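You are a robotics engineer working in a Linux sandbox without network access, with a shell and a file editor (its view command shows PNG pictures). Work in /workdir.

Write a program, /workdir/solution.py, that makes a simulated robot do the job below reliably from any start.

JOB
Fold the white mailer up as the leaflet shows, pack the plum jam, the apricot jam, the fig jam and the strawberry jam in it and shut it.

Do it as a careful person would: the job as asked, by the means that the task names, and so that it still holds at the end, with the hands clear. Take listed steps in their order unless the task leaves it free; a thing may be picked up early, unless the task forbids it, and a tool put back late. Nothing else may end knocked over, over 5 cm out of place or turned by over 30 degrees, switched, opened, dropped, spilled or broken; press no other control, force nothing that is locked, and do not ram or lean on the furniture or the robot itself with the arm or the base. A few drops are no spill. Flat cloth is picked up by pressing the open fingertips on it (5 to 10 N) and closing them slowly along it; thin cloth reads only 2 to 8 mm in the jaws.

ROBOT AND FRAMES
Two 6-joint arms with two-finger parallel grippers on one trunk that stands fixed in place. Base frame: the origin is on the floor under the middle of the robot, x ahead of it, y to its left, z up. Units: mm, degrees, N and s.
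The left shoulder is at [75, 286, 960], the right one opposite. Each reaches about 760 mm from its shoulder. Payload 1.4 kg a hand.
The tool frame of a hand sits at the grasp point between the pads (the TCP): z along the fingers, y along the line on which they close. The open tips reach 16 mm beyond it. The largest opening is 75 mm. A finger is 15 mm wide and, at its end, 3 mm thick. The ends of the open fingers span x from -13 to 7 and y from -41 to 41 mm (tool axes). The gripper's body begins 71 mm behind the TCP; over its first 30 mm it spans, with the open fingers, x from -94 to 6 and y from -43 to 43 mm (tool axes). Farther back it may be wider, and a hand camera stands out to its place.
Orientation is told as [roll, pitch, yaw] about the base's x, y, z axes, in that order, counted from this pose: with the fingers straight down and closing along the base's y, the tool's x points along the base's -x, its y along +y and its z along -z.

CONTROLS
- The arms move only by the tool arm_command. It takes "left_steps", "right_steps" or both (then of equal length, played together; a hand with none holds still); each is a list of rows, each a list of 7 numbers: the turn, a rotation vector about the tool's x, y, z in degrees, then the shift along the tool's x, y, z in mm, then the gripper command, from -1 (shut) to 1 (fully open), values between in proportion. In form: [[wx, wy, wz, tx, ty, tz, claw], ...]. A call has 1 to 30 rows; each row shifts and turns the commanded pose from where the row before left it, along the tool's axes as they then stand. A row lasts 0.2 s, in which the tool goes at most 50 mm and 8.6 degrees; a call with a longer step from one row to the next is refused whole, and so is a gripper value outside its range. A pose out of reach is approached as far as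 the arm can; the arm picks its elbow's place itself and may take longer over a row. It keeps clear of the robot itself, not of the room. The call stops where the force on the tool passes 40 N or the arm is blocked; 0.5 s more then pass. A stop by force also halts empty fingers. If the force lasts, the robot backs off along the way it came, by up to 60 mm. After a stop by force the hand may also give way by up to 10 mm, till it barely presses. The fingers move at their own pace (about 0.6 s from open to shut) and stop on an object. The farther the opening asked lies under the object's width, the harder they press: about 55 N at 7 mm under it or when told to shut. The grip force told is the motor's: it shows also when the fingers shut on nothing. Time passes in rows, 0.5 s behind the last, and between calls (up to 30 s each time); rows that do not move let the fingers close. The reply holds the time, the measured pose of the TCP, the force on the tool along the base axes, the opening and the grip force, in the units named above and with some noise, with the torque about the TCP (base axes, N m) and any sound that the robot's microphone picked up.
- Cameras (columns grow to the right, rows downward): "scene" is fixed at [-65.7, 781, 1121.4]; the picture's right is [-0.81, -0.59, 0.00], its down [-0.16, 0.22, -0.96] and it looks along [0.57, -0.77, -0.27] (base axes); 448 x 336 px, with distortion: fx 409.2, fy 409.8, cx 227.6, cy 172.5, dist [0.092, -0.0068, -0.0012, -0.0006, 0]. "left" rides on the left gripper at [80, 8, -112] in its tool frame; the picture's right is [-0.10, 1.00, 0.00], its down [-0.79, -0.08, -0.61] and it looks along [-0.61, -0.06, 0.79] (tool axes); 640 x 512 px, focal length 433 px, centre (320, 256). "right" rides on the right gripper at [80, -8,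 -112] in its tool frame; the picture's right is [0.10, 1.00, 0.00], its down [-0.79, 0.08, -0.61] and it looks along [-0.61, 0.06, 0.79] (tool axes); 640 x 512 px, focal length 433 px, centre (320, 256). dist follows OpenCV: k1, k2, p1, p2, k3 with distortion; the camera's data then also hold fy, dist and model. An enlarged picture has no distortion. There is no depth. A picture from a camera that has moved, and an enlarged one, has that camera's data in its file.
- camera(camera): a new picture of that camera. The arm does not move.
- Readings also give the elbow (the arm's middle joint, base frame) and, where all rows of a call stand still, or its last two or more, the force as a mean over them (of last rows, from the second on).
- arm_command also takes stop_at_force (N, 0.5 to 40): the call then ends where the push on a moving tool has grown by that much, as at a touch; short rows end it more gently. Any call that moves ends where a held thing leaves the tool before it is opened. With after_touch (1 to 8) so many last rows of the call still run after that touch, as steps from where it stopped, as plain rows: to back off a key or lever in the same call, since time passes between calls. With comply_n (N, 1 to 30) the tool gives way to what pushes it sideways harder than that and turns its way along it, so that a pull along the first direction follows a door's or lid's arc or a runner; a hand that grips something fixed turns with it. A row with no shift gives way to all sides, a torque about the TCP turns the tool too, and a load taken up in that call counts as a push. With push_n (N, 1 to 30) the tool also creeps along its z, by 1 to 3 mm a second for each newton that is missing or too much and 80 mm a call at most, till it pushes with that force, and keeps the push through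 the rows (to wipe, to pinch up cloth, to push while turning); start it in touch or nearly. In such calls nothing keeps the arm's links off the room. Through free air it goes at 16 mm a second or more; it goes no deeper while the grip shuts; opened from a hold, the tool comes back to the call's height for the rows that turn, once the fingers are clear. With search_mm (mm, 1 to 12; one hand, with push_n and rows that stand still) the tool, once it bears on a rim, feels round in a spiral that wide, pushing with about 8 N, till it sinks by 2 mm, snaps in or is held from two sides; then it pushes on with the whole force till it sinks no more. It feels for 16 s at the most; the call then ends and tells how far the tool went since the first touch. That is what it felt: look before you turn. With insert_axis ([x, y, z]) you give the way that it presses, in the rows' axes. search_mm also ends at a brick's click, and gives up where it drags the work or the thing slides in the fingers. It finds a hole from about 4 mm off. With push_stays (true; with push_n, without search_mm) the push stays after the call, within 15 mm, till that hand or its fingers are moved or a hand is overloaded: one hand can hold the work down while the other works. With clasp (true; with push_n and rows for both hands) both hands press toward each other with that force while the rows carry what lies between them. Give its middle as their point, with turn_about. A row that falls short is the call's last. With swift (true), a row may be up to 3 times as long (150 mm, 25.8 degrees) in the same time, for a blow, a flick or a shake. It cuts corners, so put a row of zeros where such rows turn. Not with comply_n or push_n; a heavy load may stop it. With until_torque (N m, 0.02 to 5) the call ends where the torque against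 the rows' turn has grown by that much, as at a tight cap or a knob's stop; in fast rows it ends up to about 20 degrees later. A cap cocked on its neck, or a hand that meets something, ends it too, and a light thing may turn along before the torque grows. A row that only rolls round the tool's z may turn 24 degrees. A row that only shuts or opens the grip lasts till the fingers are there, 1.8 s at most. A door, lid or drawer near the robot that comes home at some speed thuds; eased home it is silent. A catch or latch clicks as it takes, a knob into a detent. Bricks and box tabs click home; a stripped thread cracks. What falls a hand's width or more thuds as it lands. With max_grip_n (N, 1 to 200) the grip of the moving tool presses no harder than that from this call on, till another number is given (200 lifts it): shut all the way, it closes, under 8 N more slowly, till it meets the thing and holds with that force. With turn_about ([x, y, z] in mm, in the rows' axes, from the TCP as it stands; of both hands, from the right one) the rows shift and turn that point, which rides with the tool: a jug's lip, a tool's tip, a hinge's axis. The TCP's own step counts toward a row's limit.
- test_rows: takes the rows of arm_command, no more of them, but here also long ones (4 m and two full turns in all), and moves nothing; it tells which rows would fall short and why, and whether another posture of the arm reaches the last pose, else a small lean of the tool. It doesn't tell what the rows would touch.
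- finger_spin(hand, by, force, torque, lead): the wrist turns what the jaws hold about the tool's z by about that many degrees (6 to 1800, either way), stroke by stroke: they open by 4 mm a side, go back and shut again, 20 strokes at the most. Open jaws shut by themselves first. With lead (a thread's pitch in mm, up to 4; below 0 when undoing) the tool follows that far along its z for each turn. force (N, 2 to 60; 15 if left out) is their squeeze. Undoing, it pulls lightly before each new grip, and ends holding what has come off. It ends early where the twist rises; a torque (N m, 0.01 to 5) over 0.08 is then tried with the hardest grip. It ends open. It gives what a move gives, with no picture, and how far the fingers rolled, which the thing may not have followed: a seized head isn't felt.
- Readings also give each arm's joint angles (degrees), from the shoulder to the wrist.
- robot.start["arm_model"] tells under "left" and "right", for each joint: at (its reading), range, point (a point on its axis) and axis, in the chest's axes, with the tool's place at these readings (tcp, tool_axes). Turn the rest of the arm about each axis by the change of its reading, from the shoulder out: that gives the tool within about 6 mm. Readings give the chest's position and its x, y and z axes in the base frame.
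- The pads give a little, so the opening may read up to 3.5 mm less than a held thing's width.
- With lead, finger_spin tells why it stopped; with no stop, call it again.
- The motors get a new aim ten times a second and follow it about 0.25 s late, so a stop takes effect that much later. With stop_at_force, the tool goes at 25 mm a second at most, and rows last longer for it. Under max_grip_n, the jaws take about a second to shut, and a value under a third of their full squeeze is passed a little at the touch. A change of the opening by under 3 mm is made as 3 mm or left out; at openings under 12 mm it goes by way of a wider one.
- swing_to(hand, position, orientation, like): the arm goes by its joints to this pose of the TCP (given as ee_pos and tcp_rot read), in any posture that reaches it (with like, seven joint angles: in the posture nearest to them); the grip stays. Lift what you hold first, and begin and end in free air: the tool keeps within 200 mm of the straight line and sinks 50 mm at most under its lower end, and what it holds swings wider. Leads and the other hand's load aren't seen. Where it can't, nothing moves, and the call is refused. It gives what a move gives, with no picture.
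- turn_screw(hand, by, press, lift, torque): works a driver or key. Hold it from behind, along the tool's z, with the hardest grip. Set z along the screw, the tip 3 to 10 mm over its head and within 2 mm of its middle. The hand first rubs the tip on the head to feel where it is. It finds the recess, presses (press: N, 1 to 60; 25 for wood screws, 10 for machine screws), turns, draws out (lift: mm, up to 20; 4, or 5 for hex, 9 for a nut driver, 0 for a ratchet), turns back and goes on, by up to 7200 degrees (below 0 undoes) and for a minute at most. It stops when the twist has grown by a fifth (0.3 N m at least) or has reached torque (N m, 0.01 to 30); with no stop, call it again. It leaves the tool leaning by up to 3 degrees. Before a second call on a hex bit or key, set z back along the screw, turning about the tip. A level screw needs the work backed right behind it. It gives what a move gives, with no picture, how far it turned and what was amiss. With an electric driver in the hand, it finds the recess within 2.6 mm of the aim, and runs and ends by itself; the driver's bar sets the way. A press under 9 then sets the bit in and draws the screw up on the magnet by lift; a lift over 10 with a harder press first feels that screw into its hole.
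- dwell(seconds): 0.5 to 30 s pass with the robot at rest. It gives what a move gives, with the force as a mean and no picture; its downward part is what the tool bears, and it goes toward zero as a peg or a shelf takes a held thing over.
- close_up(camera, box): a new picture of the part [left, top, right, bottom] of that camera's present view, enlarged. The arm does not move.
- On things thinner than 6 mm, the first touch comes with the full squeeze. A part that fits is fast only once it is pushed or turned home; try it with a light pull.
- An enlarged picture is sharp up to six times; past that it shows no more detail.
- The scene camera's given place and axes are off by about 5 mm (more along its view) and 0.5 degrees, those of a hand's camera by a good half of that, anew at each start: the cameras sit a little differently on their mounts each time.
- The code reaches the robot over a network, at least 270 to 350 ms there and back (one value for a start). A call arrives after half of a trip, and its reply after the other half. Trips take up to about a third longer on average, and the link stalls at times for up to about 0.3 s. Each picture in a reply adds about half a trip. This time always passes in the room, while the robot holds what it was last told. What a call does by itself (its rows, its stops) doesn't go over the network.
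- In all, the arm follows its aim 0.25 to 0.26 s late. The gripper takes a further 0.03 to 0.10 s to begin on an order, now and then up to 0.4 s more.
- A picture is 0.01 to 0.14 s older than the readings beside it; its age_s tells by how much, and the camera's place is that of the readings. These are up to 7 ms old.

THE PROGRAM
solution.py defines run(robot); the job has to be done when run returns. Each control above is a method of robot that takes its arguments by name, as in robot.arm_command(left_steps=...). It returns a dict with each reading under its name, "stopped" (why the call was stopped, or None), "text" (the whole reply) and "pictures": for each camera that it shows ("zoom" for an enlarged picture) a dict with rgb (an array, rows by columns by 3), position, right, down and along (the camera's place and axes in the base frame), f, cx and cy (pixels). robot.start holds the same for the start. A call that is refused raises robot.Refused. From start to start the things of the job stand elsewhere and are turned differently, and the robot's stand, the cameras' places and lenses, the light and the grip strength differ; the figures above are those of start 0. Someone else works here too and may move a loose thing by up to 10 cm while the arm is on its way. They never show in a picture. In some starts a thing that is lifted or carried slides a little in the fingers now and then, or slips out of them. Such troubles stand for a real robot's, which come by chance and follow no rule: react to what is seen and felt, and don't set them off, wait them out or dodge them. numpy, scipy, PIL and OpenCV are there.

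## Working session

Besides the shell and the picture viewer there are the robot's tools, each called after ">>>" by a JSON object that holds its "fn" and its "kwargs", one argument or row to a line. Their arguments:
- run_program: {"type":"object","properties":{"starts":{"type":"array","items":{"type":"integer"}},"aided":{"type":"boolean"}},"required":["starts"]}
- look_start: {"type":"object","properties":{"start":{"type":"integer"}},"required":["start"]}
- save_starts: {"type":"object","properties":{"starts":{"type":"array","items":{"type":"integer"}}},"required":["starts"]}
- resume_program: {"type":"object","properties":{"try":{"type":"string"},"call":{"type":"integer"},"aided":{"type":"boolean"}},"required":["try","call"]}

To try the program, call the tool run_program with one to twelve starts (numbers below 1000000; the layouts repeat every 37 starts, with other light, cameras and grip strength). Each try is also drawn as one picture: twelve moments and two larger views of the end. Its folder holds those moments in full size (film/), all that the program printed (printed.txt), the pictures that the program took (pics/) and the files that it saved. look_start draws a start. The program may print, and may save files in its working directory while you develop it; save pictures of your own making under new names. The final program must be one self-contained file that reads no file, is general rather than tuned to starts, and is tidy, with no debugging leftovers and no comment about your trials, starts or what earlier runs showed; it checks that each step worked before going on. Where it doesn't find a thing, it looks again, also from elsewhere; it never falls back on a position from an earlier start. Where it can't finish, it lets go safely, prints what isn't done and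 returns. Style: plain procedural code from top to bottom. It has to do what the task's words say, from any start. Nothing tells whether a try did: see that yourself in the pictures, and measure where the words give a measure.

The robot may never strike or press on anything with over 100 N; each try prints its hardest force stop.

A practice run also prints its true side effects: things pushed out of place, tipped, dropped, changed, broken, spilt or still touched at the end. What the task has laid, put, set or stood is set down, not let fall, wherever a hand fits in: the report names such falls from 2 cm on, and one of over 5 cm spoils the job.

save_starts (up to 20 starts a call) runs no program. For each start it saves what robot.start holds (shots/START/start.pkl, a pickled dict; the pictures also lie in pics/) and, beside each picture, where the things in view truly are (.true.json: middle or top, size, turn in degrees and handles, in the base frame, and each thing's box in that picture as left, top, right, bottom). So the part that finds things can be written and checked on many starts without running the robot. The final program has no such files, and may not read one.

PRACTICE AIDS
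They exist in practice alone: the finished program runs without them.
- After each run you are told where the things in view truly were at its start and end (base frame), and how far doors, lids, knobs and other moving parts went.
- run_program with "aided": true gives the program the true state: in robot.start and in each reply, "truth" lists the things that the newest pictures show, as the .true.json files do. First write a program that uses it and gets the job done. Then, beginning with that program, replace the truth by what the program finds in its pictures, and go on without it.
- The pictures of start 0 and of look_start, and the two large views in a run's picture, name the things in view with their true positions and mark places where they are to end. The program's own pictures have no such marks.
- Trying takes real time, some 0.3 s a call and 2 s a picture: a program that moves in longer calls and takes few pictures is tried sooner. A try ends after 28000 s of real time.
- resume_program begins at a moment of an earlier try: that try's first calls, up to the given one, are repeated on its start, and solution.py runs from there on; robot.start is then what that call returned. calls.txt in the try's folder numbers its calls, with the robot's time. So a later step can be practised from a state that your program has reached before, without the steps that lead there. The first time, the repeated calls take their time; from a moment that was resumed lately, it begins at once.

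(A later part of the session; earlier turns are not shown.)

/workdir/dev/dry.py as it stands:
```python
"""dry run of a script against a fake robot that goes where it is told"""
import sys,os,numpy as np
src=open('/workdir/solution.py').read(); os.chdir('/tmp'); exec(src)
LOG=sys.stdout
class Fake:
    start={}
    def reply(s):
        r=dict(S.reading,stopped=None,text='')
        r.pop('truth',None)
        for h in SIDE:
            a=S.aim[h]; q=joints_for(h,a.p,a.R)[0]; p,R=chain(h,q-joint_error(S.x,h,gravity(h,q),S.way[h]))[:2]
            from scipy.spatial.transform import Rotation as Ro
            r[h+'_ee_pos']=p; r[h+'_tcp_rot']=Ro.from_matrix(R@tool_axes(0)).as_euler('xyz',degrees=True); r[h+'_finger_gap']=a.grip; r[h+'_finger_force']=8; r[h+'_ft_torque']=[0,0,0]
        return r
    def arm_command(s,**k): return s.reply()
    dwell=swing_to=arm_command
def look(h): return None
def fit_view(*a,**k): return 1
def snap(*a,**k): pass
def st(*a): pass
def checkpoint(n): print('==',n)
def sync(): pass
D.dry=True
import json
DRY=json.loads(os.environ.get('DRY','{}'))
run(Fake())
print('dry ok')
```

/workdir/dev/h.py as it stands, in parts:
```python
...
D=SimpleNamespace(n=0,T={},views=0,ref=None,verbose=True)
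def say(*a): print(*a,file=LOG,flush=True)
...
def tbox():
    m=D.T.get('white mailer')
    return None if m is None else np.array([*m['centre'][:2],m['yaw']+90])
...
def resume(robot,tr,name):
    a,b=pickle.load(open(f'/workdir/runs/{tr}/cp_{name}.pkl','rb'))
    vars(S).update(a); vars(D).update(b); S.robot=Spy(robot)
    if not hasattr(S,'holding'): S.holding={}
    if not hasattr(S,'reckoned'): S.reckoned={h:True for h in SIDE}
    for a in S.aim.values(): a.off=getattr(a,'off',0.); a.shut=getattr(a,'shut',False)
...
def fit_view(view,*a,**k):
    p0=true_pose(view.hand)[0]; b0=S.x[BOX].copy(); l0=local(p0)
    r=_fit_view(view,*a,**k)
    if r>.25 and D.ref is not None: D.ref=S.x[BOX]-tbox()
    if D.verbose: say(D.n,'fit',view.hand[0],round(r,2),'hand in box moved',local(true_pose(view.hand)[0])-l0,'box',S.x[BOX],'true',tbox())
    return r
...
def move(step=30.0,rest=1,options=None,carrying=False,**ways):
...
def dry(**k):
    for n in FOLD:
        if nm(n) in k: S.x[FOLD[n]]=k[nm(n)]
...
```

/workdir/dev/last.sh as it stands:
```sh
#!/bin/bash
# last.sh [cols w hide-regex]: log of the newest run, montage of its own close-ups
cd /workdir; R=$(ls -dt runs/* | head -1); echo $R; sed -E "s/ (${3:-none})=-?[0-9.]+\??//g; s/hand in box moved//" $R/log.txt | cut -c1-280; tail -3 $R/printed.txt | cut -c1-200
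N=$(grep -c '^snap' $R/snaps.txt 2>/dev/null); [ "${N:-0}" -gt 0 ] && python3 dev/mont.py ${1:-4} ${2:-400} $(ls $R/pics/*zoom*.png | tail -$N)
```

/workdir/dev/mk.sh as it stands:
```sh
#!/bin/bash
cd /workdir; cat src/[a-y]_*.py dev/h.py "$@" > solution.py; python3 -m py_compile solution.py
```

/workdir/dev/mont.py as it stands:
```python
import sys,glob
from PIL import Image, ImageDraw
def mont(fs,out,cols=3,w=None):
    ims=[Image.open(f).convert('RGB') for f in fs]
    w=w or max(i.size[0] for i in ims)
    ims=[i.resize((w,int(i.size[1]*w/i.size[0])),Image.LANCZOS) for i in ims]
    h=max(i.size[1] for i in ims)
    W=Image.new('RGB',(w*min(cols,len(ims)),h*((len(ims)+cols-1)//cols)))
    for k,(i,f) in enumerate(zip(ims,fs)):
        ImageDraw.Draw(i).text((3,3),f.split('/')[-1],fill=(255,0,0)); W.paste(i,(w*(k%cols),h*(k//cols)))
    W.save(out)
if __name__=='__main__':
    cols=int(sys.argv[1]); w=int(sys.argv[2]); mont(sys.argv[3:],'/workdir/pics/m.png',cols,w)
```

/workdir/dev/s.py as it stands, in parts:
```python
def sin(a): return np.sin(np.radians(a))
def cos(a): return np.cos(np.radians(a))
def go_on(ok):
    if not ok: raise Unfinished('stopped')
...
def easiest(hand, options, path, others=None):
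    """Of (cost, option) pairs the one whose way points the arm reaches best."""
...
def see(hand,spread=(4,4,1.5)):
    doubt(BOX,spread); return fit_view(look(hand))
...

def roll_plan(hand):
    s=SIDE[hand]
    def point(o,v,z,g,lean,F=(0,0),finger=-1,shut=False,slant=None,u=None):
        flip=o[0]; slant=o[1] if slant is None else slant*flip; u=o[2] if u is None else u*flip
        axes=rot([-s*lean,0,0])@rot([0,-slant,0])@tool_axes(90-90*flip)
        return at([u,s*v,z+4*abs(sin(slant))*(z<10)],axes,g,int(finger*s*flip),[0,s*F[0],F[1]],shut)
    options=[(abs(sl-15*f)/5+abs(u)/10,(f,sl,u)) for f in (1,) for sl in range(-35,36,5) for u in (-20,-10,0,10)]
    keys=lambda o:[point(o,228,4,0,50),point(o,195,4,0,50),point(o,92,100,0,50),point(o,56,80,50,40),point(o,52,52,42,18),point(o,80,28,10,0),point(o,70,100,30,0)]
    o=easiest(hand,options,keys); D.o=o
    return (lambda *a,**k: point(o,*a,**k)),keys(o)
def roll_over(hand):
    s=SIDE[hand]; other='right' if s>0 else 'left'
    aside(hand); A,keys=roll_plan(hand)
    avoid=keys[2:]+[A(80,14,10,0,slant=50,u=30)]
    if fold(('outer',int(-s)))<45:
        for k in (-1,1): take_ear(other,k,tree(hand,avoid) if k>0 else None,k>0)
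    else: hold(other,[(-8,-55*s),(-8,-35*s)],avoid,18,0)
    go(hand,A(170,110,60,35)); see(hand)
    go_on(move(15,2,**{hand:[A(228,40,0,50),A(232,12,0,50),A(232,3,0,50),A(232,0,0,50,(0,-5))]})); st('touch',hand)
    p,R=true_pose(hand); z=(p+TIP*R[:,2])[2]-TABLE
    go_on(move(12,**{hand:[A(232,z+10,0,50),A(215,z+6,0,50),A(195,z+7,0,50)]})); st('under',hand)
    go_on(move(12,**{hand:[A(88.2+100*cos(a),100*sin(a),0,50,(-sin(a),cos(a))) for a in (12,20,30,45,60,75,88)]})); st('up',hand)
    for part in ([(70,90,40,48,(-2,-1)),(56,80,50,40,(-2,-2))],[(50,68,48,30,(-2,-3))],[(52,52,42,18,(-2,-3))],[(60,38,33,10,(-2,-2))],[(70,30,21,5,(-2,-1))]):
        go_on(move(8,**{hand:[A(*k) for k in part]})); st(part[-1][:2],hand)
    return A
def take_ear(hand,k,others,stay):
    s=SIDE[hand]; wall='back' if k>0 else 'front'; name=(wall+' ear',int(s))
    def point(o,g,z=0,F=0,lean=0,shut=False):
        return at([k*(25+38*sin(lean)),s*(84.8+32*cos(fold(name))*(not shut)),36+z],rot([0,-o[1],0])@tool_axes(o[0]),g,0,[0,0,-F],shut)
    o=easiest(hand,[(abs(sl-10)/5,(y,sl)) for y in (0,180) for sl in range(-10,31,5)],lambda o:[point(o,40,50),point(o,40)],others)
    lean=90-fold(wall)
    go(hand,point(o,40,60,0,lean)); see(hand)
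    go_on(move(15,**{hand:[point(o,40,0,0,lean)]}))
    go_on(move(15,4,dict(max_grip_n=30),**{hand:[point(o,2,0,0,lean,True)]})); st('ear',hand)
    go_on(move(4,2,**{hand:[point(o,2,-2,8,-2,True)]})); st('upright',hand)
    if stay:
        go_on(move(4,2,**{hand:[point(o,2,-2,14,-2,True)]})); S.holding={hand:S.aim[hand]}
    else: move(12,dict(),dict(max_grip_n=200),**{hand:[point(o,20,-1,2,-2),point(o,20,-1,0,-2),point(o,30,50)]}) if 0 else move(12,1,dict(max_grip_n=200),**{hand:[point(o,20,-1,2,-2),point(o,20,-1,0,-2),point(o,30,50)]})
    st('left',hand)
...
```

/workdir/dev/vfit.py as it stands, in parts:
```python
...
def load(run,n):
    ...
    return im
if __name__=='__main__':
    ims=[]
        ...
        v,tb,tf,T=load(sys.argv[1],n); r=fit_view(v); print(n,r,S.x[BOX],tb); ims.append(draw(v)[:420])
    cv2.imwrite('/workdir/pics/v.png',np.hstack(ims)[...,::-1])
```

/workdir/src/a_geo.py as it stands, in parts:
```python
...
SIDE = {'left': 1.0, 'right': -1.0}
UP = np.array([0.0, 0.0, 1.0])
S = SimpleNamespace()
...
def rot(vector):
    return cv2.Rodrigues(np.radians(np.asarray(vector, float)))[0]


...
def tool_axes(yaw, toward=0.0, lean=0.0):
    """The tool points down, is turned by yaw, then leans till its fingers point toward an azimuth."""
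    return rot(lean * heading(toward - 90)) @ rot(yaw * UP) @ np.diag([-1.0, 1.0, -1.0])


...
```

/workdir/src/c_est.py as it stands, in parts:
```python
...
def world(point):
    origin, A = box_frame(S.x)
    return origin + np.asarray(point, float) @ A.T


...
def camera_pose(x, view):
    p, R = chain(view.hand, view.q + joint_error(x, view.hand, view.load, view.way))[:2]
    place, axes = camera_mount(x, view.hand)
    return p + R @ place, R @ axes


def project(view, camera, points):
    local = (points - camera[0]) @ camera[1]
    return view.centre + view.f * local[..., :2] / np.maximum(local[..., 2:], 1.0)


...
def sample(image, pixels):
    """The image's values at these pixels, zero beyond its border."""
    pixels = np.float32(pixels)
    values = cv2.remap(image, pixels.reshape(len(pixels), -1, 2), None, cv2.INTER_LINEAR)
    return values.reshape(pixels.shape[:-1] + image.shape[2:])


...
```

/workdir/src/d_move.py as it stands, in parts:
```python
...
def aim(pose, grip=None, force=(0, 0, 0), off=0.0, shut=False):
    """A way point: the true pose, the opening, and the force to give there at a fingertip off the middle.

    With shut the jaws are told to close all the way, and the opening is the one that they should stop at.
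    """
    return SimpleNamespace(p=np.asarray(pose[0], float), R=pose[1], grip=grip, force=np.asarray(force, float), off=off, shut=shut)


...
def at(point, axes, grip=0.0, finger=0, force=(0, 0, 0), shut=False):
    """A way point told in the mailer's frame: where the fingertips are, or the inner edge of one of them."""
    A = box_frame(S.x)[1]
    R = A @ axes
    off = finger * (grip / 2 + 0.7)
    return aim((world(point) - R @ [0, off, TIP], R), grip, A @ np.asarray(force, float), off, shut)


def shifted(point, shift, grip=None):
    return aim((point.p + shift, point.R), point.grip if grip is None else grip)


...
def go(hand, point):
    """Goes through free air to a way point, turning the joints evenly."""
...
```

```bash
cd /workdir; cat > dev/x.py <<'EOF'
import sys; sys.argv=['x']; exec(open('/workdir/dev/vfit.py').read().split("if __name__")[0])
import json
np.set_printoptions(precision=2,suppress=True,linewidth=200)
# pivots and centres in the mailer frame, averaged over all flat starts
acc={}
for s in range(37):
    T={}
    for f in glob.glob(f'/workdir/shots/{s}/pics/*.true.json'):
        d=json.load(open(f))
        for t in (d if isinstance(d,list) else d.get('things',[])): T[t['name']]=t
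    m=T['white mailer']; A=rot((m['yaw']+90)*UP)
    for n,t in T.items():
        if 'pivot' in t:
            for k in ('pivot','centre','handles'):
                if k in t:
                    p=(np.array(t[k]).reshape(-1,3)[0]-m['centre'])@A
                    if 'right' in n: p[1]*=-1
                    acc.setdefault((n[13:].replace('left ','').replace('right ',''),k),[]).append(p)
for k,v in sorted(acc.items()): print(k,len(v),np.mean(v,0),np.std(v,0))
ims=[]
for n in (3,5,7):
    v,tb,tf,T=load('014_start35',n); S.x,S.P=pickle.load(open('/workdir/runs/014_start35/cp_cal.pkl','rb'))[0]['x'],S.P; fit_view(v)
    for s in (1,-1):
        u,w=np.meshgrid(np.arange(-60,60,.25),np.arange(200,230,.25)*s)
        im=sample(v.rgb,project(v,camera_pose(S.x,v),world(np.dstack([u,w,u*0+2.8]))))
        for y in (210,215,220,225): cv2.line(im,(0,int((y-200)*4)),(25,int((y-200)*4)),(255,0,0)); cv2.line(im,(225,int((y-200)*4)),(250,int((y-200)*4)),(255,0,0))
        ims.append(im)
cv2.imwrite('/workdir/pics/v.png',np.vstack([np.hstack(ims[i:i+2]) for i in (0,2,4)])[...,::-1])
EOF
python3 dev/x.py
```

```text
('back ear', 'centre') 34 [ 87.74 110.33   0.  ] [0.67 0.6  0.  ]
('back ear', 'handles') 34 [ 83.79 130.24   0.  ] [0.8  0.57 0.  ]
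('back ear', 'pivot') 34 [89.78 84.74  0.  ] [0.56 0.55 0.  ]
('back wall', 'centre') 37 [89.22 -0.    0.  ] [0.36 0.7  0.  ]
('back wall', 'pivot') 37 [57.52  0.09  0.  ] [0.46 0.48 0.  ]
('front ear', 'centre') 71 [-87.64 110.48   0.  ] [0.72 0.65 0.  ]
('front ear', 'handles') 71 [-83.67 130.43   0.  ] [0.83 0.66 0.  ]
('front ear', 'pivot') 71 [-89.71  84.95   0.  ] [0.62 0.68 0.  ]
('front wall', 'centre') 36 [-88.73  -0.11   0.  ] [0.43 0.62 0.  ]
('front wall', 'pivot') 36 [-57.54  -0.08   0.  ] [0.46 0.53 0.  ]
('inner wall', 'centre') 41 [  0.17 189.15   0.  ] [1.14 0.41 0.  ]
('inner wall', 'handles') 41 [  0.31 212.42   0.  ] [1.12 0.33 0.  ]
('inner wall', 'pivot') 41 [  0.22 158.08   0.  ] [0.95 0.4  0.  ]
('lid', 'centre') 3 [176.2    0.38   0.  ] [0.29 1.3  0.  ]
('lid', 'pivot') 3 [120.21   0.57   0.  ] [0.29 0.84 0.  ]
('lid wing', 'centre') 14 [177.04  99.85   0.  ] [0.58 1.2  0.  ]
('lid wing', 'handles') 14 [188.76 122.53   0.  ] [0.79 1.13 0.  ]
('lid wing', 'pivot') 14 [174.91  76.66   0.  ] [0.54 1.12 0.  ]
('outer wall', 'centre') 68 [ -0.   119.99   0.  ] [0.79 0.41 0.  ]
('outer wall', 'pivot') 68 [ 0.08 88.24  0.  ] [0.64 0.42 0.  ]
('tuck flap', 'centre') 2 [260.18   0.31   0.  ] [0.13 2.04 0.  ]
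('tuck flap', 'handles') 2 [280.41   0.31   0.  ] [0.25 2.08 0.  ]
('tuck flap', 'pivot') 2 [232.13   0.28   0.  ] [0.51 1.88 0.  ]
('wall top', 'centre') 57 [  0.08 154.87   0.  ] [0.99 0.38 0.  ]
('wall top', 'pivot') 57 [  0.07 151.31   0.  ] [0.94 0.41 0.  ]
```

View /workdir/pics/v.png

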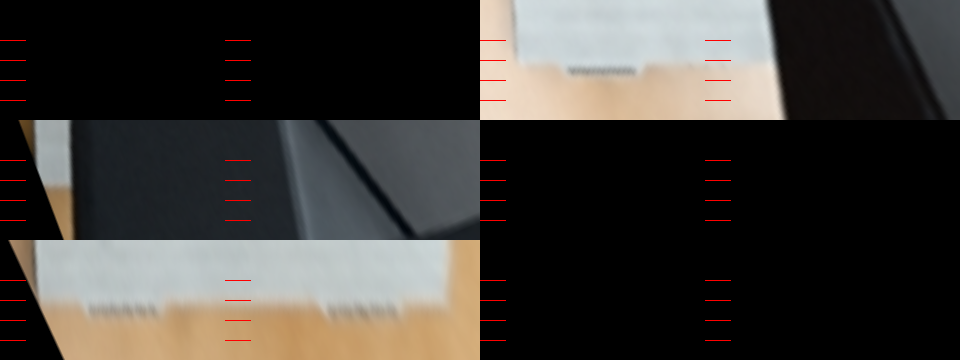

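```bash
cd /workdir; cat > dev/e8.py <<'EOF'
def run(robot):
    resume(robot,'059_start35','pinched'); sync(); hand='left'; A,_=roll_plan(hand)
    try:
        W=lambda z,g,F=0,shut=False,sl=50,u=30: A(91-g,z,g,0,(0,-F),slant=sl,u=u,shut=shut)
        go_on(move(6,2,dict(max_grip_n=200),left=[W(24,13,sl=15,u=0),W(24,13)])); st('slant',hand)
        for z,g,F in ((22,22,0),(18,22,0),(14,22,3),(14,18,3),(14,14,3)):
            go_on(move(4,3,left=[W(z,g,F)])); st((z,g,F),hand)
        for n in (10,25,200): go_on(move(4,4,dict(max_grip_n=n),left=[W(14,9,3,True)])); st(('pinch',n),hand)
        snap(100)
        move(10,1,dict(max_grip_n=200),left=[W(22,10),W(26,30),W(26,30),A(70,100,30,0,slant=30,u=0)]); st('off'); snap(100)
    except Unfinished as e: say('UNFINISHED',e)
EOF
dev/mk.sh dev/s.py dev/e8.py;  python3 dev/dry.py 2>&1 | tail -40 | cut -c1-200
```

```text
   easiest (1, 15, 0) margin 37 room 11
dry ok
```

>>> {"fn": "resume_program", "kwargs": {
  "try": "059_start35",
  "call": 286,
  "aided": true
}}

```text
start 35: the program ran to its end; ended at 868 s after 12 calls; force stops 0; side effects: jam box right back ear is still touched; picture: runs/062_start35/film.png
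truly, at the start (base frame, mm): white mailer middle [388.0, 149.0, 771.0], turned -86.0 degrees; plum jam middle [497.0, -108.0, 799.0], turned -120.0 degrees; white mailer inside top [392.0, 149.0, 773.0], turned -86.0 degrees; apricot jam middle [443.0, -167.0, 799.0], turned -144.0 degrees; fig jam middle [502.0, -221.0, 799.0], turned -120.0 degrees; strawberry jam middle [556.0, -162.0, 799.0], turned -144.0 degrees; white mailer front wall middle [300.0, 142.0, 771.0], turned to 0.0 degrees (shut 90.0, open 0.0); white mailer right front ear middle [309.0, 32.0, 771.0], turned to -0.0 degrees (shut 90.0, open 0.0); white mailer right inner wall middle [402.0, -40.0, 771.0], turned to 0.0 degrees (shut 90.0, open 0.0); white mailer right wall top middle [400.0, -6.0, 771.0], turned to 0.0 degrees (shut 90.0, open 0.0); white mailer right outer wall middle [397.0, 29.0, 771.0], turned to -0.0 degrees (shut 90.0, open 0.0); jam tray middle [499.0, -164.0, 776.0], turned -132.0 degrees; white mailer left front ear middle [293.0, 252.0, 771.0], turned to -0.0 degrees (shut 90.0, open 0.0); white mailer left outer wall middle [379.0, 268.0, 771.0], turned to -0.0 degrees (shut 90.0, open 0.0); white mailer back wall middle [477.0, 155.0, 771.0], turned to -0.0 degrees (shut 90.0, open 0.0); white mailer right back ear middle [484.0, 45.0, 771.0], turned to 0.0 degrees (shut 90.0, open 0.0)
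truly, at the end (base frame, mm): white mailer middle [401.0, 190.0, 772.0], turned -77.0 degrees; plum jam middle [497.0, -108.0, 799.0], turned -120.0 degrees; white mailer inside top [404.0, 191.0, 773.0], turned -77.0 degrees; apricot jam middle [443.0, -167.0, 799.0], turned -144.0 degrees; fig jam middle [502.0, -221.0, 799.0], turned -120.0 degrees; white mailer right back ear middle [450.0, 115.0, 801.0], turned to 92.7 degrees (shut 90.0, open 0.0); white mailer right front ear middle [387.0, 98.0, 804.0], turned to 88.2 degrees (shut 90.0, open 0.0); white mailer left inner wall middle [378.0, 283.0, 834.0], turned to 75.0 degrees (shut 90.0, open 0.0); white mailer right outer wall middle [428.0, 73.0, 772.0], turned to 0.7 degrees (shut 90.0, open 0.0); white mailer left wall top middle [371.0, 313.0, 825.0], turned to 41.5 degrees (shut 90.0, open 0.0); white mailer right wall top middle [436.0, 39.0, 772.0], turned to -0.0 degrees (shut 90.0, open 0.0); white mailer left front ear middle [347.0, 265.0, 804.0], turned to 88.3 degrees (shut 90.0, open 0.0); white mailer back wall middle [456.0, 203.0, 803.0], turned to 91.3 degrees (shut 90.0, open 0.0); white mailer left outer wall middle [376.0, 295.0, 797.0], turned to 51.9 degrees (shut 90.0, open 0.0); white mailer right lid wing middle [522.0, 140.0, 869.0], turned to 91.3 degrees (shut 90.0, open 0.0); white mailer right inner wall middle [444.0, 8.0, 784.0], turned to 20.9 degrees (shut 90.0, open 0.0)
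truly, parts that move: white mailer front wall turns from 90 (shut) to 0 (open) degrees: 0 at the start, 0 to 85.2 on the way, 85.1 at the end; white mailer right front ear turns from 90 (shut) to 0 (open) degrees: -0 at the start, -0 to 88.2 on the way, 88.2 at the end; white mailer right inner wall turns from 90 (shut) to 0 (open) degrees: 0 at the start, 0 to 20.9 on the way, 20.9 at the end; white mailer right wall top turns from 90 (shut) to 0 (open) degrees: 0 at the start, 0 to 0 on the way, -0 at the end; white mailer right outer wall turns from 90 (shut) to 0 (open) degrees: -0 at the start, -0 to 0.7 on the way, 0.7 at the end; white mailer left front ear turns from 90 (shut) to 0 (open) degrees: -0 at the start, -0 to 92.8 on the way, 88.3 at the end; white mailer left outer wall turns from 90 (shut) to 0 (open) degrees: -0 at the start, -0 to 90.5 on the way, 51.9 at the end; white mailer back wall turns from 90 (shut) to 0 (open) degrees: -0 at the start, -0 to 91.3 on the way, 91.3 at the end
```

```bash
cd /workdir; dev/last.sh 2 500 'iR|wL|wR|tuck|lid|feR|beR' | grep -v -E 'near|easiest| (45|90|behind) ' | sed -E 's/ e \[[^]]*\]//'
```

```text
runs/062_start35
287 slant l [26.5 84.9 21.1] F [ 0.4 -0.6  0.2] g 12.6 2 front=85.2 feL=90.0 oL=90.4 back=89.2 tL=53.4 beL=90.0? iL=122.0 B[401. 194.  11.]
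288 (22, 22, 0) l [28.8 80.7 21.2] F [-4.1  1.5  5.7] g 21.8 1 front=85.2 feL=89.7 oL=90.1 back=89.3 tL=48.7 beL=90.0? iL=116.6 B[402. 194.  10.]
289 (18, 22, 0) l [31.9 81.2 20.9] F [-5.9  1.  11. ] g 21.8 1 front=85.2 feL=90.0 oL=90.4 back=89.4 tL=61.0 beL=90.0? iL=105.2 B[403. 195.  10.]
290 (14, 22, 3) l [34.3 82.2 18.9] F [-9.4  3.1 21.6] g 22.1 2 front=85.2 feL=90.0 oL=90.3 back=89.5 tL=77.5 beL=90.0? iL=90.4 B[404. 195.   9.]
291 (14, 18, 3) l [35.  81.7 19.7] F [-10.9   4.   24.4] g 19.3 15 front=85.1 feL=92.8 oL=90.5 back=89.5 tL=76.4 beL=90.0? iL=92.0 B[404. 195.   9.]
292 (14, 14, 3) l [35.1 82.5 20.4] F [-4.1  1.2 20.6] g 16.8 22 front=85.1 feL=91.9 oL=90.2 back=89.6 tL=73.7 beL=90.0? iL=97.2 B[404. 195.   9.]
293 ('pinch', 10) l [35.3 83.3 21. ] F [ 0.1  0.1 13.2] g 16.2 8 front=85.1 feL=90.0 oL=89.4 back=90.0 tL=74.1 beL=90.0? iL=97.8 B[404. 195.   9.]
294 ('pinch', 25) l [35.5 83.1 21.1] F [-7.4  2.4 18.2] g 14.6 22 front=85.1 feL=89.9 oL=90.1 back=90.0 tL=71.6 beL=90.0? iL=101.4 B[404. 195.   9.]
295 ('pinch', 200) l [36.  85.  21.9] F [-4.6  1.3 11.3] g 9.0 50 front=85.1 feL=89.6 oL=90.0 back=90.4 tL=70.2 beL=90.0? iL=109.9 B[405. 194.  10.]
297 off front=85.1? feL=88.3 oL=51.9 back=91.2 tL=41.5 beL=90.0? iL=75.0 B[401. 190.  13.]
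```

```bash
cd /workdir; cat > dev/e8.py <<'EOF'
def run(robot):
    resume(robot,'059_start35','pinched'); sync(); hand='left'; A,_=roll_plan(hand)
    try:
        W=lambda z,g,F=0,shut=False,sl=50,u=30: A(89-g,z,g,0,(0,-F),slant=sl,u=u,shut=shut)
        go_on(move(6,2,dict(max_grip_n=200),left=[W(26,13,sl=15,u=0),W(26,13)])); st('slant',hand)
        go_on(move(4,5,dict(max_grip_n=14),left=[W(26,9,0,True)])); st('pinch',hand)
        go_on(move(4,3,dict(max_grip_n=5),left=[W(26,9,0,True)])); st('pinch',hand)
        for z,F in ((20,0),(16,3),(14,8),(14,14)):
            go_on(move(4,3,left=[W(z,9,F,True)])); st((z,F),hand)
        snap(100)
        move(10,1,dict(max_grip_n=200),left=[W(22,10),W(26,30),W(26,30),A(70,100,30,0,slant=30,u=0)]); st('off'); snap(100)
    except Unfinished as e: say('UNFINISHED',e)
EOF
dev/mk.sh dev/s.py dev/e8.py;  python3 dev/dry.py 2>&1 | tail -40 | cut -c1-200
```

```text
   easiest (1, 15, 0) margin 37 room 11
dry ok
```

>>> {"fn": "resume_program", "kwargs": {
  "try": "059_start35",
  "call": 286,
  "aided": true
}}

```text
start 35: the program ran to its end; ended at 865 s after 10 calls; force stops 0; side effects: jam box right back ear is still touched; picture: runs/063_start35/film.png
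truly, at the start (base frame, mm): white mailer middle [388.0, 149.0, 771.0], turned -86.0 degrees; plum jam middle [497.0, -108.0, 799.0], turned -120.0 degrees; white mailer inside top [392.0, 149.0, 773.0], turned -86.0 degrees; apricot jam middle [443.0, -167.0, 799.0], turned -144.0 degrees; fig jam middle [502.0, -221.0, 799.0], turned -120.0 degrees; strawberry jam middle [556.0, -162.0, 799.0], turned -144.0 degrees; white mailer front wall middle [300.0, 142.0, 771.0], turned to 0.0 degrees (shut 90.0, open 0.0); white mailer right front ear middle [309.0, 32.0, 771.0], turned to -0.0 degrees (shut 90.0, open 0.0); white mailer right inner wall middle [402.0, -40.0, 771.0], turned to 0.0 degrees (shut 90.0, open 0.0); white mailer right wall top middle [400.0, -6.0, 771.0], turned to 0.0 degrees (shut 90.0, open 0.0); white mailer right outer wall middle [397.0, 29.0, 771.0], turned to -0.0 degrees (shut 90.0, open 0.0); jam tray middle [499.0, -164.0, 776.0], turned -132.0 degrees; white mailer left front ear middle [293.0, 252.0, 771.0], turned to -0.0 degrees (shut 90.0, open 0.0); white mailer left outer wall middle [379.0, 268.0, 771.0], turned to -0.0 degrees (shut 90.0, open 0.0); white mailer back wall middle [477.0, 155.0, 771.0], turned to -0.0 degrees (shut 90.0, open 0.0); white mailer right back ear middle [484.0, 45.0, 771.0], turned to 0.0 degrees (shut 90.0, open 0.0)
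truly, at the end (base frame, mm): white mailer middle [402.0, 192.0, 772.0], turned -79.0 degrees; plum jam middle [497.0, -108.0, 799.0], turned -120.0 degrees; white mailer inside top [406.0, 193.0, 774.0], turned -79.0 degrees; apricot jam middle [443.0, -167.0, 799.0], turned -144.0 degrees; fig jam middle [502.0, -221.0, 799.0], turned -120.0 degrees; white mailer right back ear middle [450.0, 115.0, 802.0], turned to 90.7 degrees (shut 90.0, open 0.0); white mailer right front ear middle [387.0, 101.0, 804.0], turned to 88.2 degrees (shut 90.0, open 0.0); white mailer left wall top middle [386.0, 275.0, 835.0], turned to 88.5 degrees (shut 90.0, open 0.0); white mailer right outer wall middle [426.0, 74.0, 773.0], turned to 0.6 degrees (shut 90.0, open 0.0); white mailer left front ear middle [354.0, 269.0, 804.0], turned to 89.5 degrees (shut 90.0, open 0.0); white mailer right wall top middle [433.0, 40.0, 773.0], turned to -0.0 degrees (shut 90.0, open 0.0); white mailer left inner wall middle [387.0, 272.0, 805.0], turned to 90.8 degrees (shut 90.0, open 0.0); white mailer left outer wall middle [385.0, 279.0, 804.0], turned to 89.6 degrees (shut 90.0, open 0.0); white mailer back wall middle [459.0, 203.0, 803.0], turned to 91.0 degrees (shut 90.0, open 0.0); white mailer right lid wing middle [523.0, 138.0, 868.0], turned to 91.3 degrees (shut 90.0, open 0.0); white mailer right inner wall middle [440.0, 9.0, 784.0], turned to 20.9 degrees (shut 90.0, open 0.0)
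truly, parts that move: white mailer front wall turns from 90 (shut) to 0 (open) degrees: 0 at the start, 0 to 88 on the way, 88 at the end; white mailer right front ear turns from 90 (shut) to 0 (open) degrees: -0 at the start, -0 to 88.2 on the way, 88.2 at the end; white mailer right inner wall turns from 90 (shut) to 0 (open) degrees: 0 at the start, 0 to 20.9 on the way, 20.9 at the end; white mailer right wall top turns from 90 (shut) to 0 (open) degrees: 0 at the start, 0 to 0 on the way, -0 at the end; white mailer right outer wall turns from 90 (shut) to 0 (open) degrees: -0 at the start, -0 to 0.7 on the way, 0.6 at the end; white mailer left front ear turns from 90 (shut) to 0 (open) degrees: -0 at the start, -0 to 90 on the way, 89.5 at the end; white mailer left outer wall turns from 90 (shut) to 0 (open) degrees: -0 at the start, -0 to 90.4 on the way, 89.6 at the end; white mailer back wall turns from 90 (shut) to 0 (open) degrees: -0 at the start, -0 to 91 on the way, 91 at the end
```

```bash
cd /workdir; dev/last.sh 2 500 'iR|wL|wR|tuck|lid|feR|beR' | grep -v -E 'near|easiest| (45|90|behind) ' | sed -E 's/ e \[[^]]*\]//'
```

```text
runs/063_start35
287 slant l [21.7 84.1 19. ] F [-1.4  0.9  1.9] g 11.8 3 front=85.2 feL=90.0 oL=90.4 back=88.8 tL=55.3 beL=90.0? iL=121.4 B[400. 193.  12.]
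288 pinch l [22.2 86.  20.2] F [ 0.5 -1.9 -2.3] g 9.0 9 front=85.2 feL=89.9 oL=90.4 back=88.9 tL=59.2 beL=90.0? iL=120.3 B[400. 193.  12.]
289 pinch l [22.2 86.  20.2] F [ 0.5 -1.8 -2.3] g 9.0 7 front=85.2 feL=90.0 oL=90.4 back=88.9 tL=59.7 beL=90.0? iL=119.8 B[400. 193.  12.]
290 (20, 0) l [26.6 85.6 18.2] F [-9.8  1.8 14.4] g 9.8 6 front=85.2 feL=89.8 oL=90.3 back=89.3 tL=76.5 beL=90.0? iL=103.8 B[402. 193.  11.]
   !! 291 heard: click, click
291 (16, 3) l [28.5 85.9 16.3] F [-14.    3.6  26.8] g 9.8 7 front=88.0 feL=90.0 oL=90.4 back=89.4 tL=90.5 beL=90.0? iL=89.9 B[403. 193.  10.]
292 (14, 8) l [26.  86.9 12.4] F [-9.   1.8 29.7] g 9.8 7 front=88.0 feL=90.0 oL=90.4 back=89.4 tL=90.5 beL=90.0? iL=89.9 B[403. 193.  10.]
293 (14, 14) l [24.5 87.5 10.9] F [-7.5  0.8 34.2] g 9.8 7 front=88.0 feL=89.8 oL=90.3 back=89.5 tL=90.5 beL=90.0? iL=89.9 B[404. 193.  10.]
295 off front=88.0? feL=89.5 oL=89.6 back=91.0 tL=88.5 beL=90.0? iL=90.8 B[402. 192.  11.] tilt1 z772.0
```

```bash
cd /workdir; cat > dev/layouts.py <<'EOF'
import json,glob,numpy as np,pickle
L=[]
for s in range(37):
    T={}
    for f in glob.glob(f'/workdir/shots/{s}/pics/*.true.json'):
        d=json.load(open(f))
        for t in (d if isinstance(d,list) else d.get('things',[])): T[t['name']]=t
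    m=T['white mailer']; J={n:np.array(T[n+' jam']['centre'][:2]) for n in ('plum','apricot','fig','strawberry') if n+' jam' in T}
    L.append(dict(box=np.array([*m['centre'][:2],(m['yaw']+270)%360-180]),jars=J,tray=T.get('jam tray')))
    if __name__=='__main__':
        P=np.array(list(J.values())); print(s,L[-1]['box'],len(J),P.mean(0).round() if len(J) else '', np.round(np.degrees(np.arctan2(*(P[1]-P[0])[::-1]))%90) if len(J)>1 else '')
EOF
python3 dev/layouts.py | paste - - 
```

```text
0 [382. 237. -41.] 4 [ 479. -278.] 20.0	1 [315. 119.   0.] 4 [ 421. -349.] 84.0
2 [453. 226.  -4.] 4 [ 567. -178.] 0.0	3 [463. 234. -26.] 4 [ 498. -186.] 1.0
4 [437. 175.   8.] 4 [ 587. -198.] 41.0	5 [453. 264.   2.] 4 [ 418. -112.] 63.0
6 [449. 162.  23.] 4 [ 466. -228.] 50.0	7 [376. 319. -21.] 4 [470. -74.] 61.0
8 [478. 158.  -1.] 4 [ 487. -274.] 11.0	9 [473. 316.  16.] 4 [554. -76.] 35.0
10 [404. 279.   8.] 4 [ 471. -174.] 74.0	11 [433. 265.  22.] 4 [522. -84.] 4.0
12 [330. 122. -12.] 4 [ 447. -310.] 31.0	13 [476. 174. -28.] 4 [ 542. -196.] 48.0
14 [347. 128. -25.] 4 [ 443. -282.] 6.0	15 [438. 281.   3.] 4 [ 435. -200.] 54.0
16 [446. 113.  12.] 4 [ 531. -211.] 85.0	17 [425. 202.   8.] 4 [ 469. -156.] 49.0
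18 [278.  58.   7.] 4 [ 451. -285.] 58.0	19 [395. 258.  71.] 4 [ 461. -160.] 83.0
20 [441. 260.  -4.] 4 [ 619. -153.] 36.0	21 [525. 167. 141.] 4 [ 455. -156.] 77.0
22 [437. 205.   7.] 4 [ 517. -187.] 75.0	23 [383. 187.  14.] 4 [ 507. -242.] 34.0
24 [333. 169.  -3.] 4 [ 430. -256.] 34.0	25 [380. 279. -13.] 4 [ 412. -175.] 65.0
26 [390.  75.  76.] 4 [ 470. -298.] 64.0	27 [434. 295. -16.] 4 [458. -61.] 68.0
28 [426. 229.   0.] 4 [ 507. -190.] 23.0	29 [410. 224. -20.] 4 [ 531. -158.] 21.0
30 [482. 270.  12.] 4 [ 534. -143.] 25.0	31 [425. 185. -10.] 4 [ 556. -104.] 75.0
32 [462. 110.  18.] 4 [ 597. -226.] 4.0	33 [457. 271.   9.] 4 [ 478. -204.] 28.0
34 [392. 271.  24.] 4 [544. -98.] 23.0	35 [388. 149.   4.] 4 [ 500. -164.] 48.0
36 [433. 240. -15.] 4 [ 526. -234.] 8.0	
```

View /workdir/pics/lay.png

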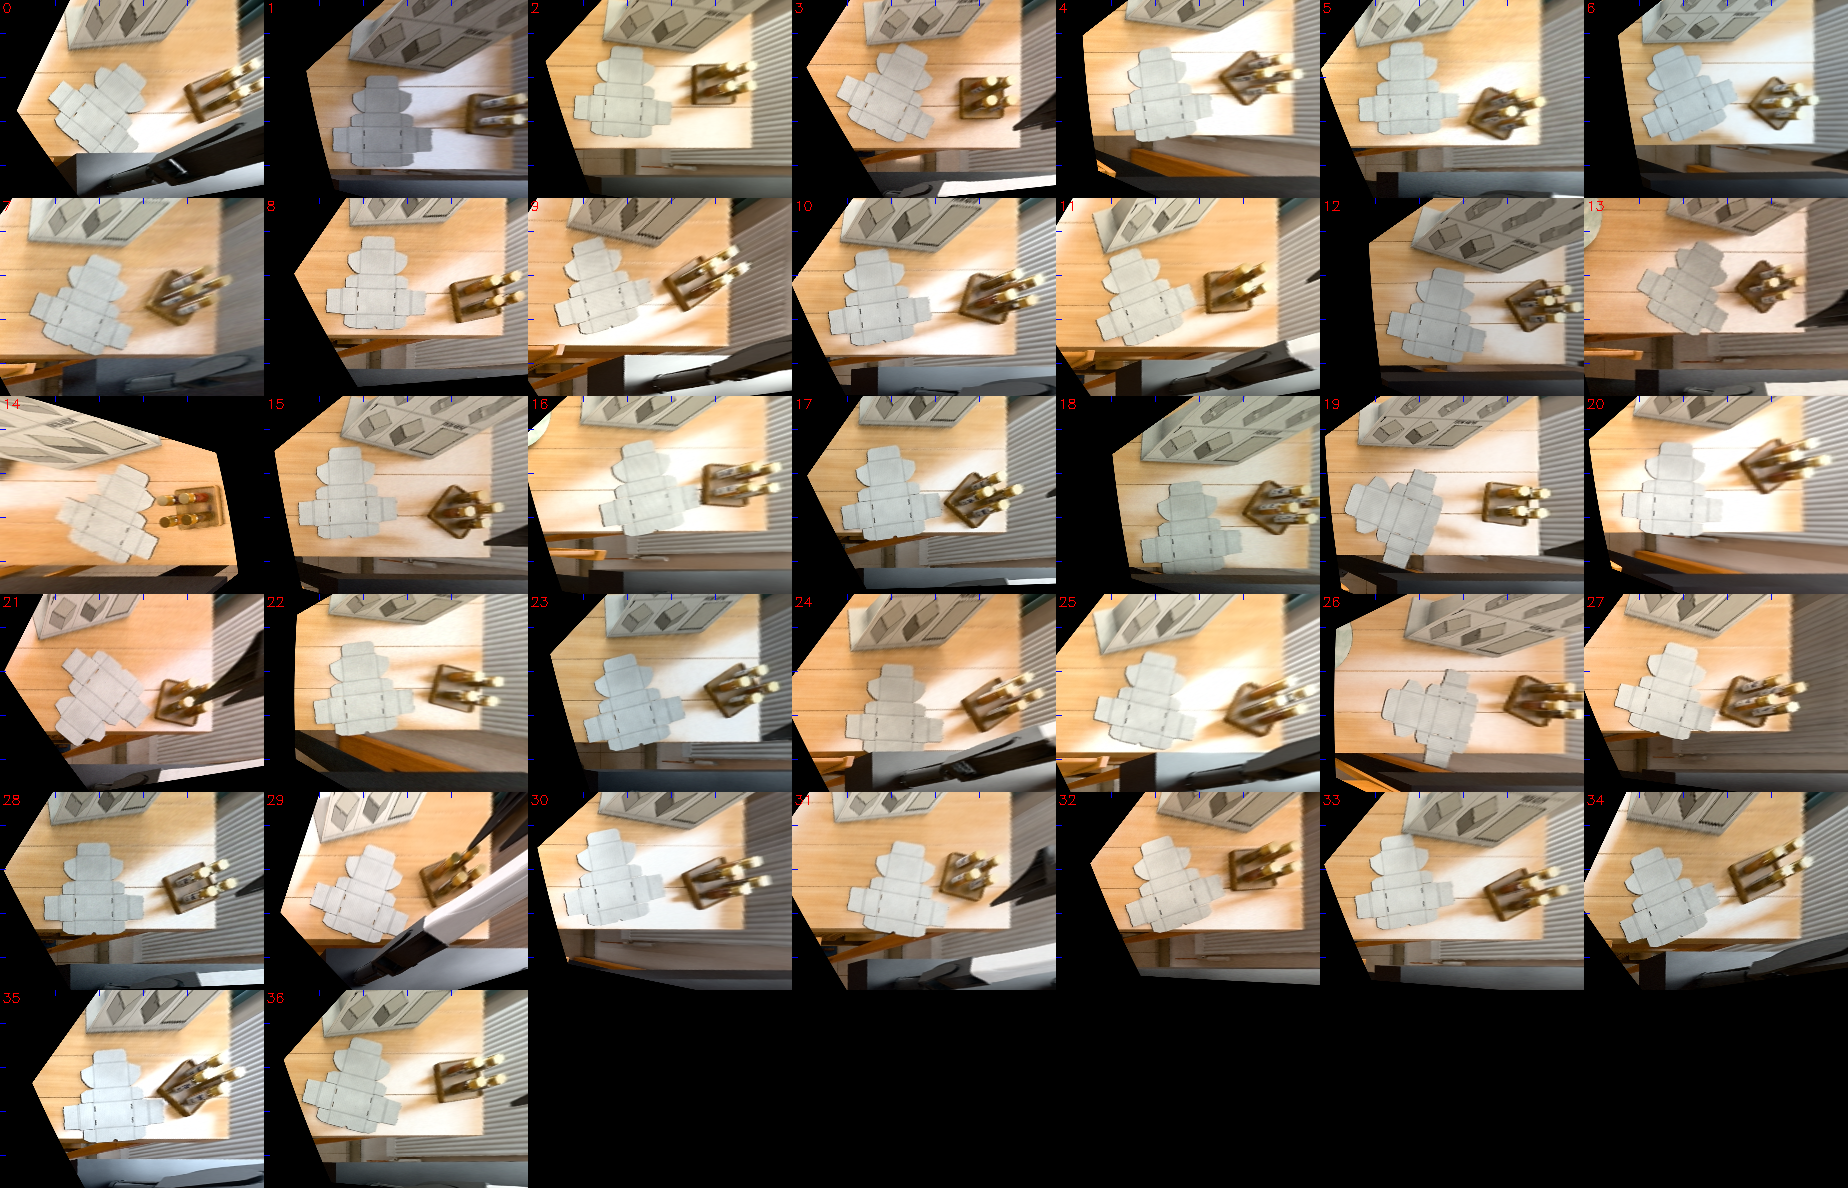

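```bash
cd /workdir; python3 - <<'EOF'
s=open('dev/s.py').read()
i=s.index('def roll_plan'); j=s.index('def take_ear')
s=s[:i]+'''def roll_plan(hand):
    s=SIDE[hand]
    def point(o,v,z,g,lean,F=(0,0),finger=-1,shut=False,slant=None,u=None):
        axes=rot([-s*lean,0,0])@rot([0,-(o[0] if slant is None else slant),0])@tool_axes(0)
        return at([o[1] if u is None else u,s*v,z],axes,g,int(finger*s),[0,s*F[0],F[1]],shut)
    options=[(abs(sl-15)/5+abs(u)/10,(sl,u)) for sl in range(-10,41,5) for u in (-10,0,10)]
    keys=lambda o:[point(o,230,4,0,15),point(o,195,20,0,25),point(o,150,75,0,40),point(o,92,100,0,45),point(o,56,80,50,40),point(o,52,52,42,18),point(o,80,28,10,0),point(o,80,16,9,0,slant=50,u=30)]
    o=easiest(hand,options,keys); D.o=o
    return (lambda *a,**k: point(o,*a,**k)),keys(o)
def roll_over(hand,A):
    go(hand,A(170,110,60,30)); see(hand)
    go_on(move(15,2,**{hand:[A(230,50,0,15),A(230,12,0,15),A(230,5,0,15)]})); st('beside',hand)
    go_on(move(8,**{hand:[A(212,5,0,20),A(206,6,0,22)]})); st('touch',hand)
    arc=lambda a,r,lean: A(88.2+r*cos(a),r*sin(a),0,lean,(-sin(a),cos(a)))
    go_on(move(8,**{hand:[arc(8,114,26),arc(14,110,32),arc(22,104,38)]})); st('lifted',hand)
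    go_on(move(12,**{hand:[arc(a,100,45) for a in (30,45,60,75,88)]})); st('up',hand)
    go_on(move(8,**{hand:[A(*k) for k in [(70,90,40,45,(-2,-1)),(56,80,50,40,(-2,-2)),(50,68,48,30,(-2,-3)),(52,52,42,18,(-2,-3)),(60,38,33,10,(-2,-2)),(70,30,21,5,(-2,-1))]]})); st('over',hand)
    go_on(move(4,2,**{hand:[A(75,24,16,0),A(78,24,13,0)]})); st('straddle',hand)
def latch(hand,A):
    W=lambda z,g,F=0,shut=False: A(89-g,z,g,0,(0,-F),slant=50,u=30,shut=shut)
    go_on(move(6,2,dict(max_grip_n=200),**{hand:[W(26,13)]})); st('slant',hand)
    go_on(move(4,5,dict(max_grip_n=14),**{hand:[W(26,9,0,True)]})); st('pinch',hand)
    go_on(move(4,3,dict(max_grip_n=5),**{hand:[W(26,9,0,True)]}))
    for z,F in ((20,0),(16,3),(14,8)):
        go_on(move(4,3,**{hand:[W(z,9,F,True)]})); st((z,F),hand)
        if 'click' in S.reading['text']: break
    go_on(move(4,3,dict(max_grip_n=20),**{hand:[W(19,9,0,True)]})); st('stay',hand)
    S.holding={hand:S.aim[hand]}
'''+s[j:]
open('dev/s.py','w').write(s)
EOF
cat > dev/e8.py <<'EOF'
def run(robot):
    resume(robot,'059_start35','pinched'); sync(); hand='left'; A,_=roll_plan(hand)
    try:
        latch('left',A)
        a=S.aim['right']; move(15,1,dict(max_grip_n=200),right=[shifted(a,[0,0,0],30),shifted(a,[0,0,0],30),shifted(a,[0,0,70],30)]); dry(oL=90,tL=90,iL=90); sync(); checkpoint('left')
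        B,_=roll_plan('right'); roll_over('right',B); latch('right',B); snap(110); checkpoint('rolls')
    except Unfinished as e: say('UNFINISHED',e)
EOF
dev/mk.sh dev/s.py dev/e8.py;  python3 dev/dry.py 2>&1 | tail -40 | cut -c1-200
```

```text
   easiest (15, 0) margin 20 room 9
== left
   easiest (25, 0) margin 30 room 9
   near 295 {'l body-tL': 1}
   near 297 {'l body-tL': 1}
   near 298 {'l body-tL': 1}
   near 299 {'l body-tL': 1}
   near 300 {'l body-tL': 1}
   near 301 {'l body-tL': 1}
   near 302 {'l body-tL': 1}
   near 303 {'l body-tL': 1}
   near 304 {'l body-tL': 1}
   near 305 {'l body-tL': 1}
   near 306 {'l body-tL': 1}
   near 307 {'l body-tL': 1}
   near 308 {'l body-tL': 1}
   near 309 {'l body-tL': 1}
== rolls
dry ok
```

>>> {"fn": "resume_program", "kwargs": {
  "try": "059_start35",
  "call": 286,
  "aided": true
}}

```text
start 35: the program ran to its end; ended at 858 s after 6 calls; force stops 1, the hardest at 44 N; side effects: jam box right back ear is still touched; jam box left side is still touched; jam box left inner is still touched; jam box left roll is still touched; picture: runs/064_start35/film.png
truly, at the start (base frame, mm): white mailer middle [388.0, 149.0, 771.0], turned -86.0 degrees; plum jam middle [497.0, -108.0, 799.0], turned -120.0 degrees; white mailer inside top [392.0, 149.0, 773.0], turned -86.0 degrees; apricot jam middle [443.0, -167.0, 799.0], turned -144.0 degrees; fig jam middle [502.0, -221.0, 799.0], turned -120.0 degrees; strawberry jam middle [556.0, -162.0, 799.0], turned -144.0 degrees; white mailer front wall middle [300.0, 142.0, 771.0], turned to 0.0 degrees (shut 90.0, open 0.0); white mailer right front ear middle [309.0, 32.0, 771.0], turned to -0.0 degrees (shut 90.0, open 0.0);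 white mailer right inner wall middle [402.0, -40.0, 771.0], turned to 0.0 degrees (shut 90.0, open 0.0); white mailer right wall top middle [400.0, -6.0, 771.0], turned to 0.0 degrees (shut 90.0, open 0.0); white mailer right outer wall middle [397.0, 29.0, 771.0], turned to -0.0 degrees (shut 90.0, open 0.0); jam tray middle [499.0, -164.0, 776.0], turned -132.0 degrees; white mailer left front ear middle [293.0, 252.0, 771.0], turned to -0.0 degrees (shut 90.0, open 0.0); white mailer left outer wall middle [379.0, 268.0, 771.0], turned to -0.0 degrees (shut 90.0, open 0.0); white mailer back wall middle [477.0, 155.0, 771.0], turned to -0.0 degrees (shut 90.0, open 0.0); white mailer right back ear middle [484.0, 45.0, 771.0], turned to 0.0 degrees (shut 90.0, open 0.0)
truly, at the end (base frame, mm): white mailer middle [400.0, 195.0, 772.0], turned -78.0 degrees; plum jam middle [497.0, -108.0, 799.0], turned -120.0 degrees; white mailer inside top [403.0, 196.0, 773.0], turned -78.0 degrees; apricot jam middle [443.0, -167.0, 799.0], turned -144.0 degrees; fig jam middle [502.0, -221.0, 799.0], turned -120.0 degrees; white mailer left outer wall middle [382.0, 281.0, 803.0], turned to 90.3 degrees (shut 90.0, open 0.0); white mailer left inner wall middle [383.0, 275.0, 807.0], turned to 118.2 degrees (shut 90.0, open 0.0); white mailer right back ear middle [449.0, 119.0, 802.0], turned to 90.4 degrees (shut 90.0, open 0.0); white mailer left front ear middle [348.0, 271.0, 804.0], turned to 89.9 degrees (shut 90.0, open 0.0); white mailer left wall top middle [382.0, 278.0, 836.0], turned to 61.5 degrees (shut 90.0, open 0.0); white mailer right front ear middle [383.0, 104.0, 804.0], turned to 88.2 degrees (shut 90.0, open 0.0); white mailer right outer wall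 middle [424.0, 78.0, 772.0], turned to 0.7 degrees (shut 90.0, open 0.0); white mailer right wall top middle [431.0, 43.0, 772.0], turned to 0.0 degrees (shut 90.0, open 0.0); white mailer back wall middle [456.0, 207.0, 803.0], turned to 89.0 degrees (shut 90.0, open 0.0); white mailer front wall middle [341.0, 183.0, 803.0], turned to 85.3 degrees (shut 90.0, open 0.0); white mailer right lid wing middle [523.0, 143.0, 868.0], turned to 91.3 degrees (shut 90.0, open 0.0)
truly, parts that move: white mailer front wall turns from 90 (shut) to 0 (open) degrees: 0 at the start, 0 to 85.3 on the way, 85.3 at the end; white mailer right front ear turns from 90 (shut) to 0 (open) degrees: -0 at the start, -0 to 88.2 on the way, 88.2 at the end; white mailer right inner wall turns from 90 (shut) to 0 (open) degrees: 0 at the start, 0 to 20.9 on the way, 20.9 at the end; white mailer right wall top turns from 90 (shut) to 0 (open) degrees: 0 at the start, 0 to 0 on the way, 0 at the end; white mailer right outer wall turns from 90 (shut) to 0 (open) degrees: -0 at the start, -0 to 0.7 on the way, 0.7 at the end; white mailer left front ear turns from 90 (shut) to 0 (open) degrees: -0 at the start, -0 to 90 on the way, 89.9 at the end; white mailer left outer wall turns from 90 (shut) to 0 (open) degrees: -0 at the start, -0 to 90.4 on the way, 90.3 at the end; white mailer back wall turns from 90 (shut) to 0 (open) degrees: -0 at the start, -0 to 89 on the way, 89 at the end
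```

```bash
cd /workdir; dev/last.sh 2 600 'wL|wR|tuck|lid|feL|beL' | grep -v -E 'near|easiest| (45|90|behind) ' | sed -E 's/ e \[[^]]*\]//'
```

```text
runs/064_start35
   !! 287 stopped in row 3 (left hand): the held thing left the tool; the commanded pose is now the measured one
288 slant l [18.4 86.7 19.6] F [-0.4 -0.2  1.4] g 13.2 3 front=85.2 feR=88.2 iR=20.9? oL=90.4 back=88.9 beR=91.4 tL=51.6 iL=122.8 B[397. 194.  13.]
289 pinch l [19.4 88.3 20.9] F [ 0.3 -1.9 -2.7] g 8.4 32 front=85.2 feR=88.2 iR=20.9? oL=90.4 back=88.9 beR=91.2 tL=58.9 iL=120.7 B[398. 195.  13.] tilt1 z773.0
291 (20, 0) l [21.7 88.3 17.6] F [-9.2  3.9 21.6] g 8.7 34 front=85.2 feR=88.2 iR=20.9? oL=90.4 back=89.0 beR=90.5 tL=59.6 iL=120.0 B[399. 195.  12.]
   !! 292 stopped in row 4 (left hand): the force on the tool passed its limit at 44 N (the readings are from after the stop); the commanded pose is now the measured one [-7.5, 0.4, 24.5] [-1.5, -0.7, 3.3]
UNFINISHED stopped
```

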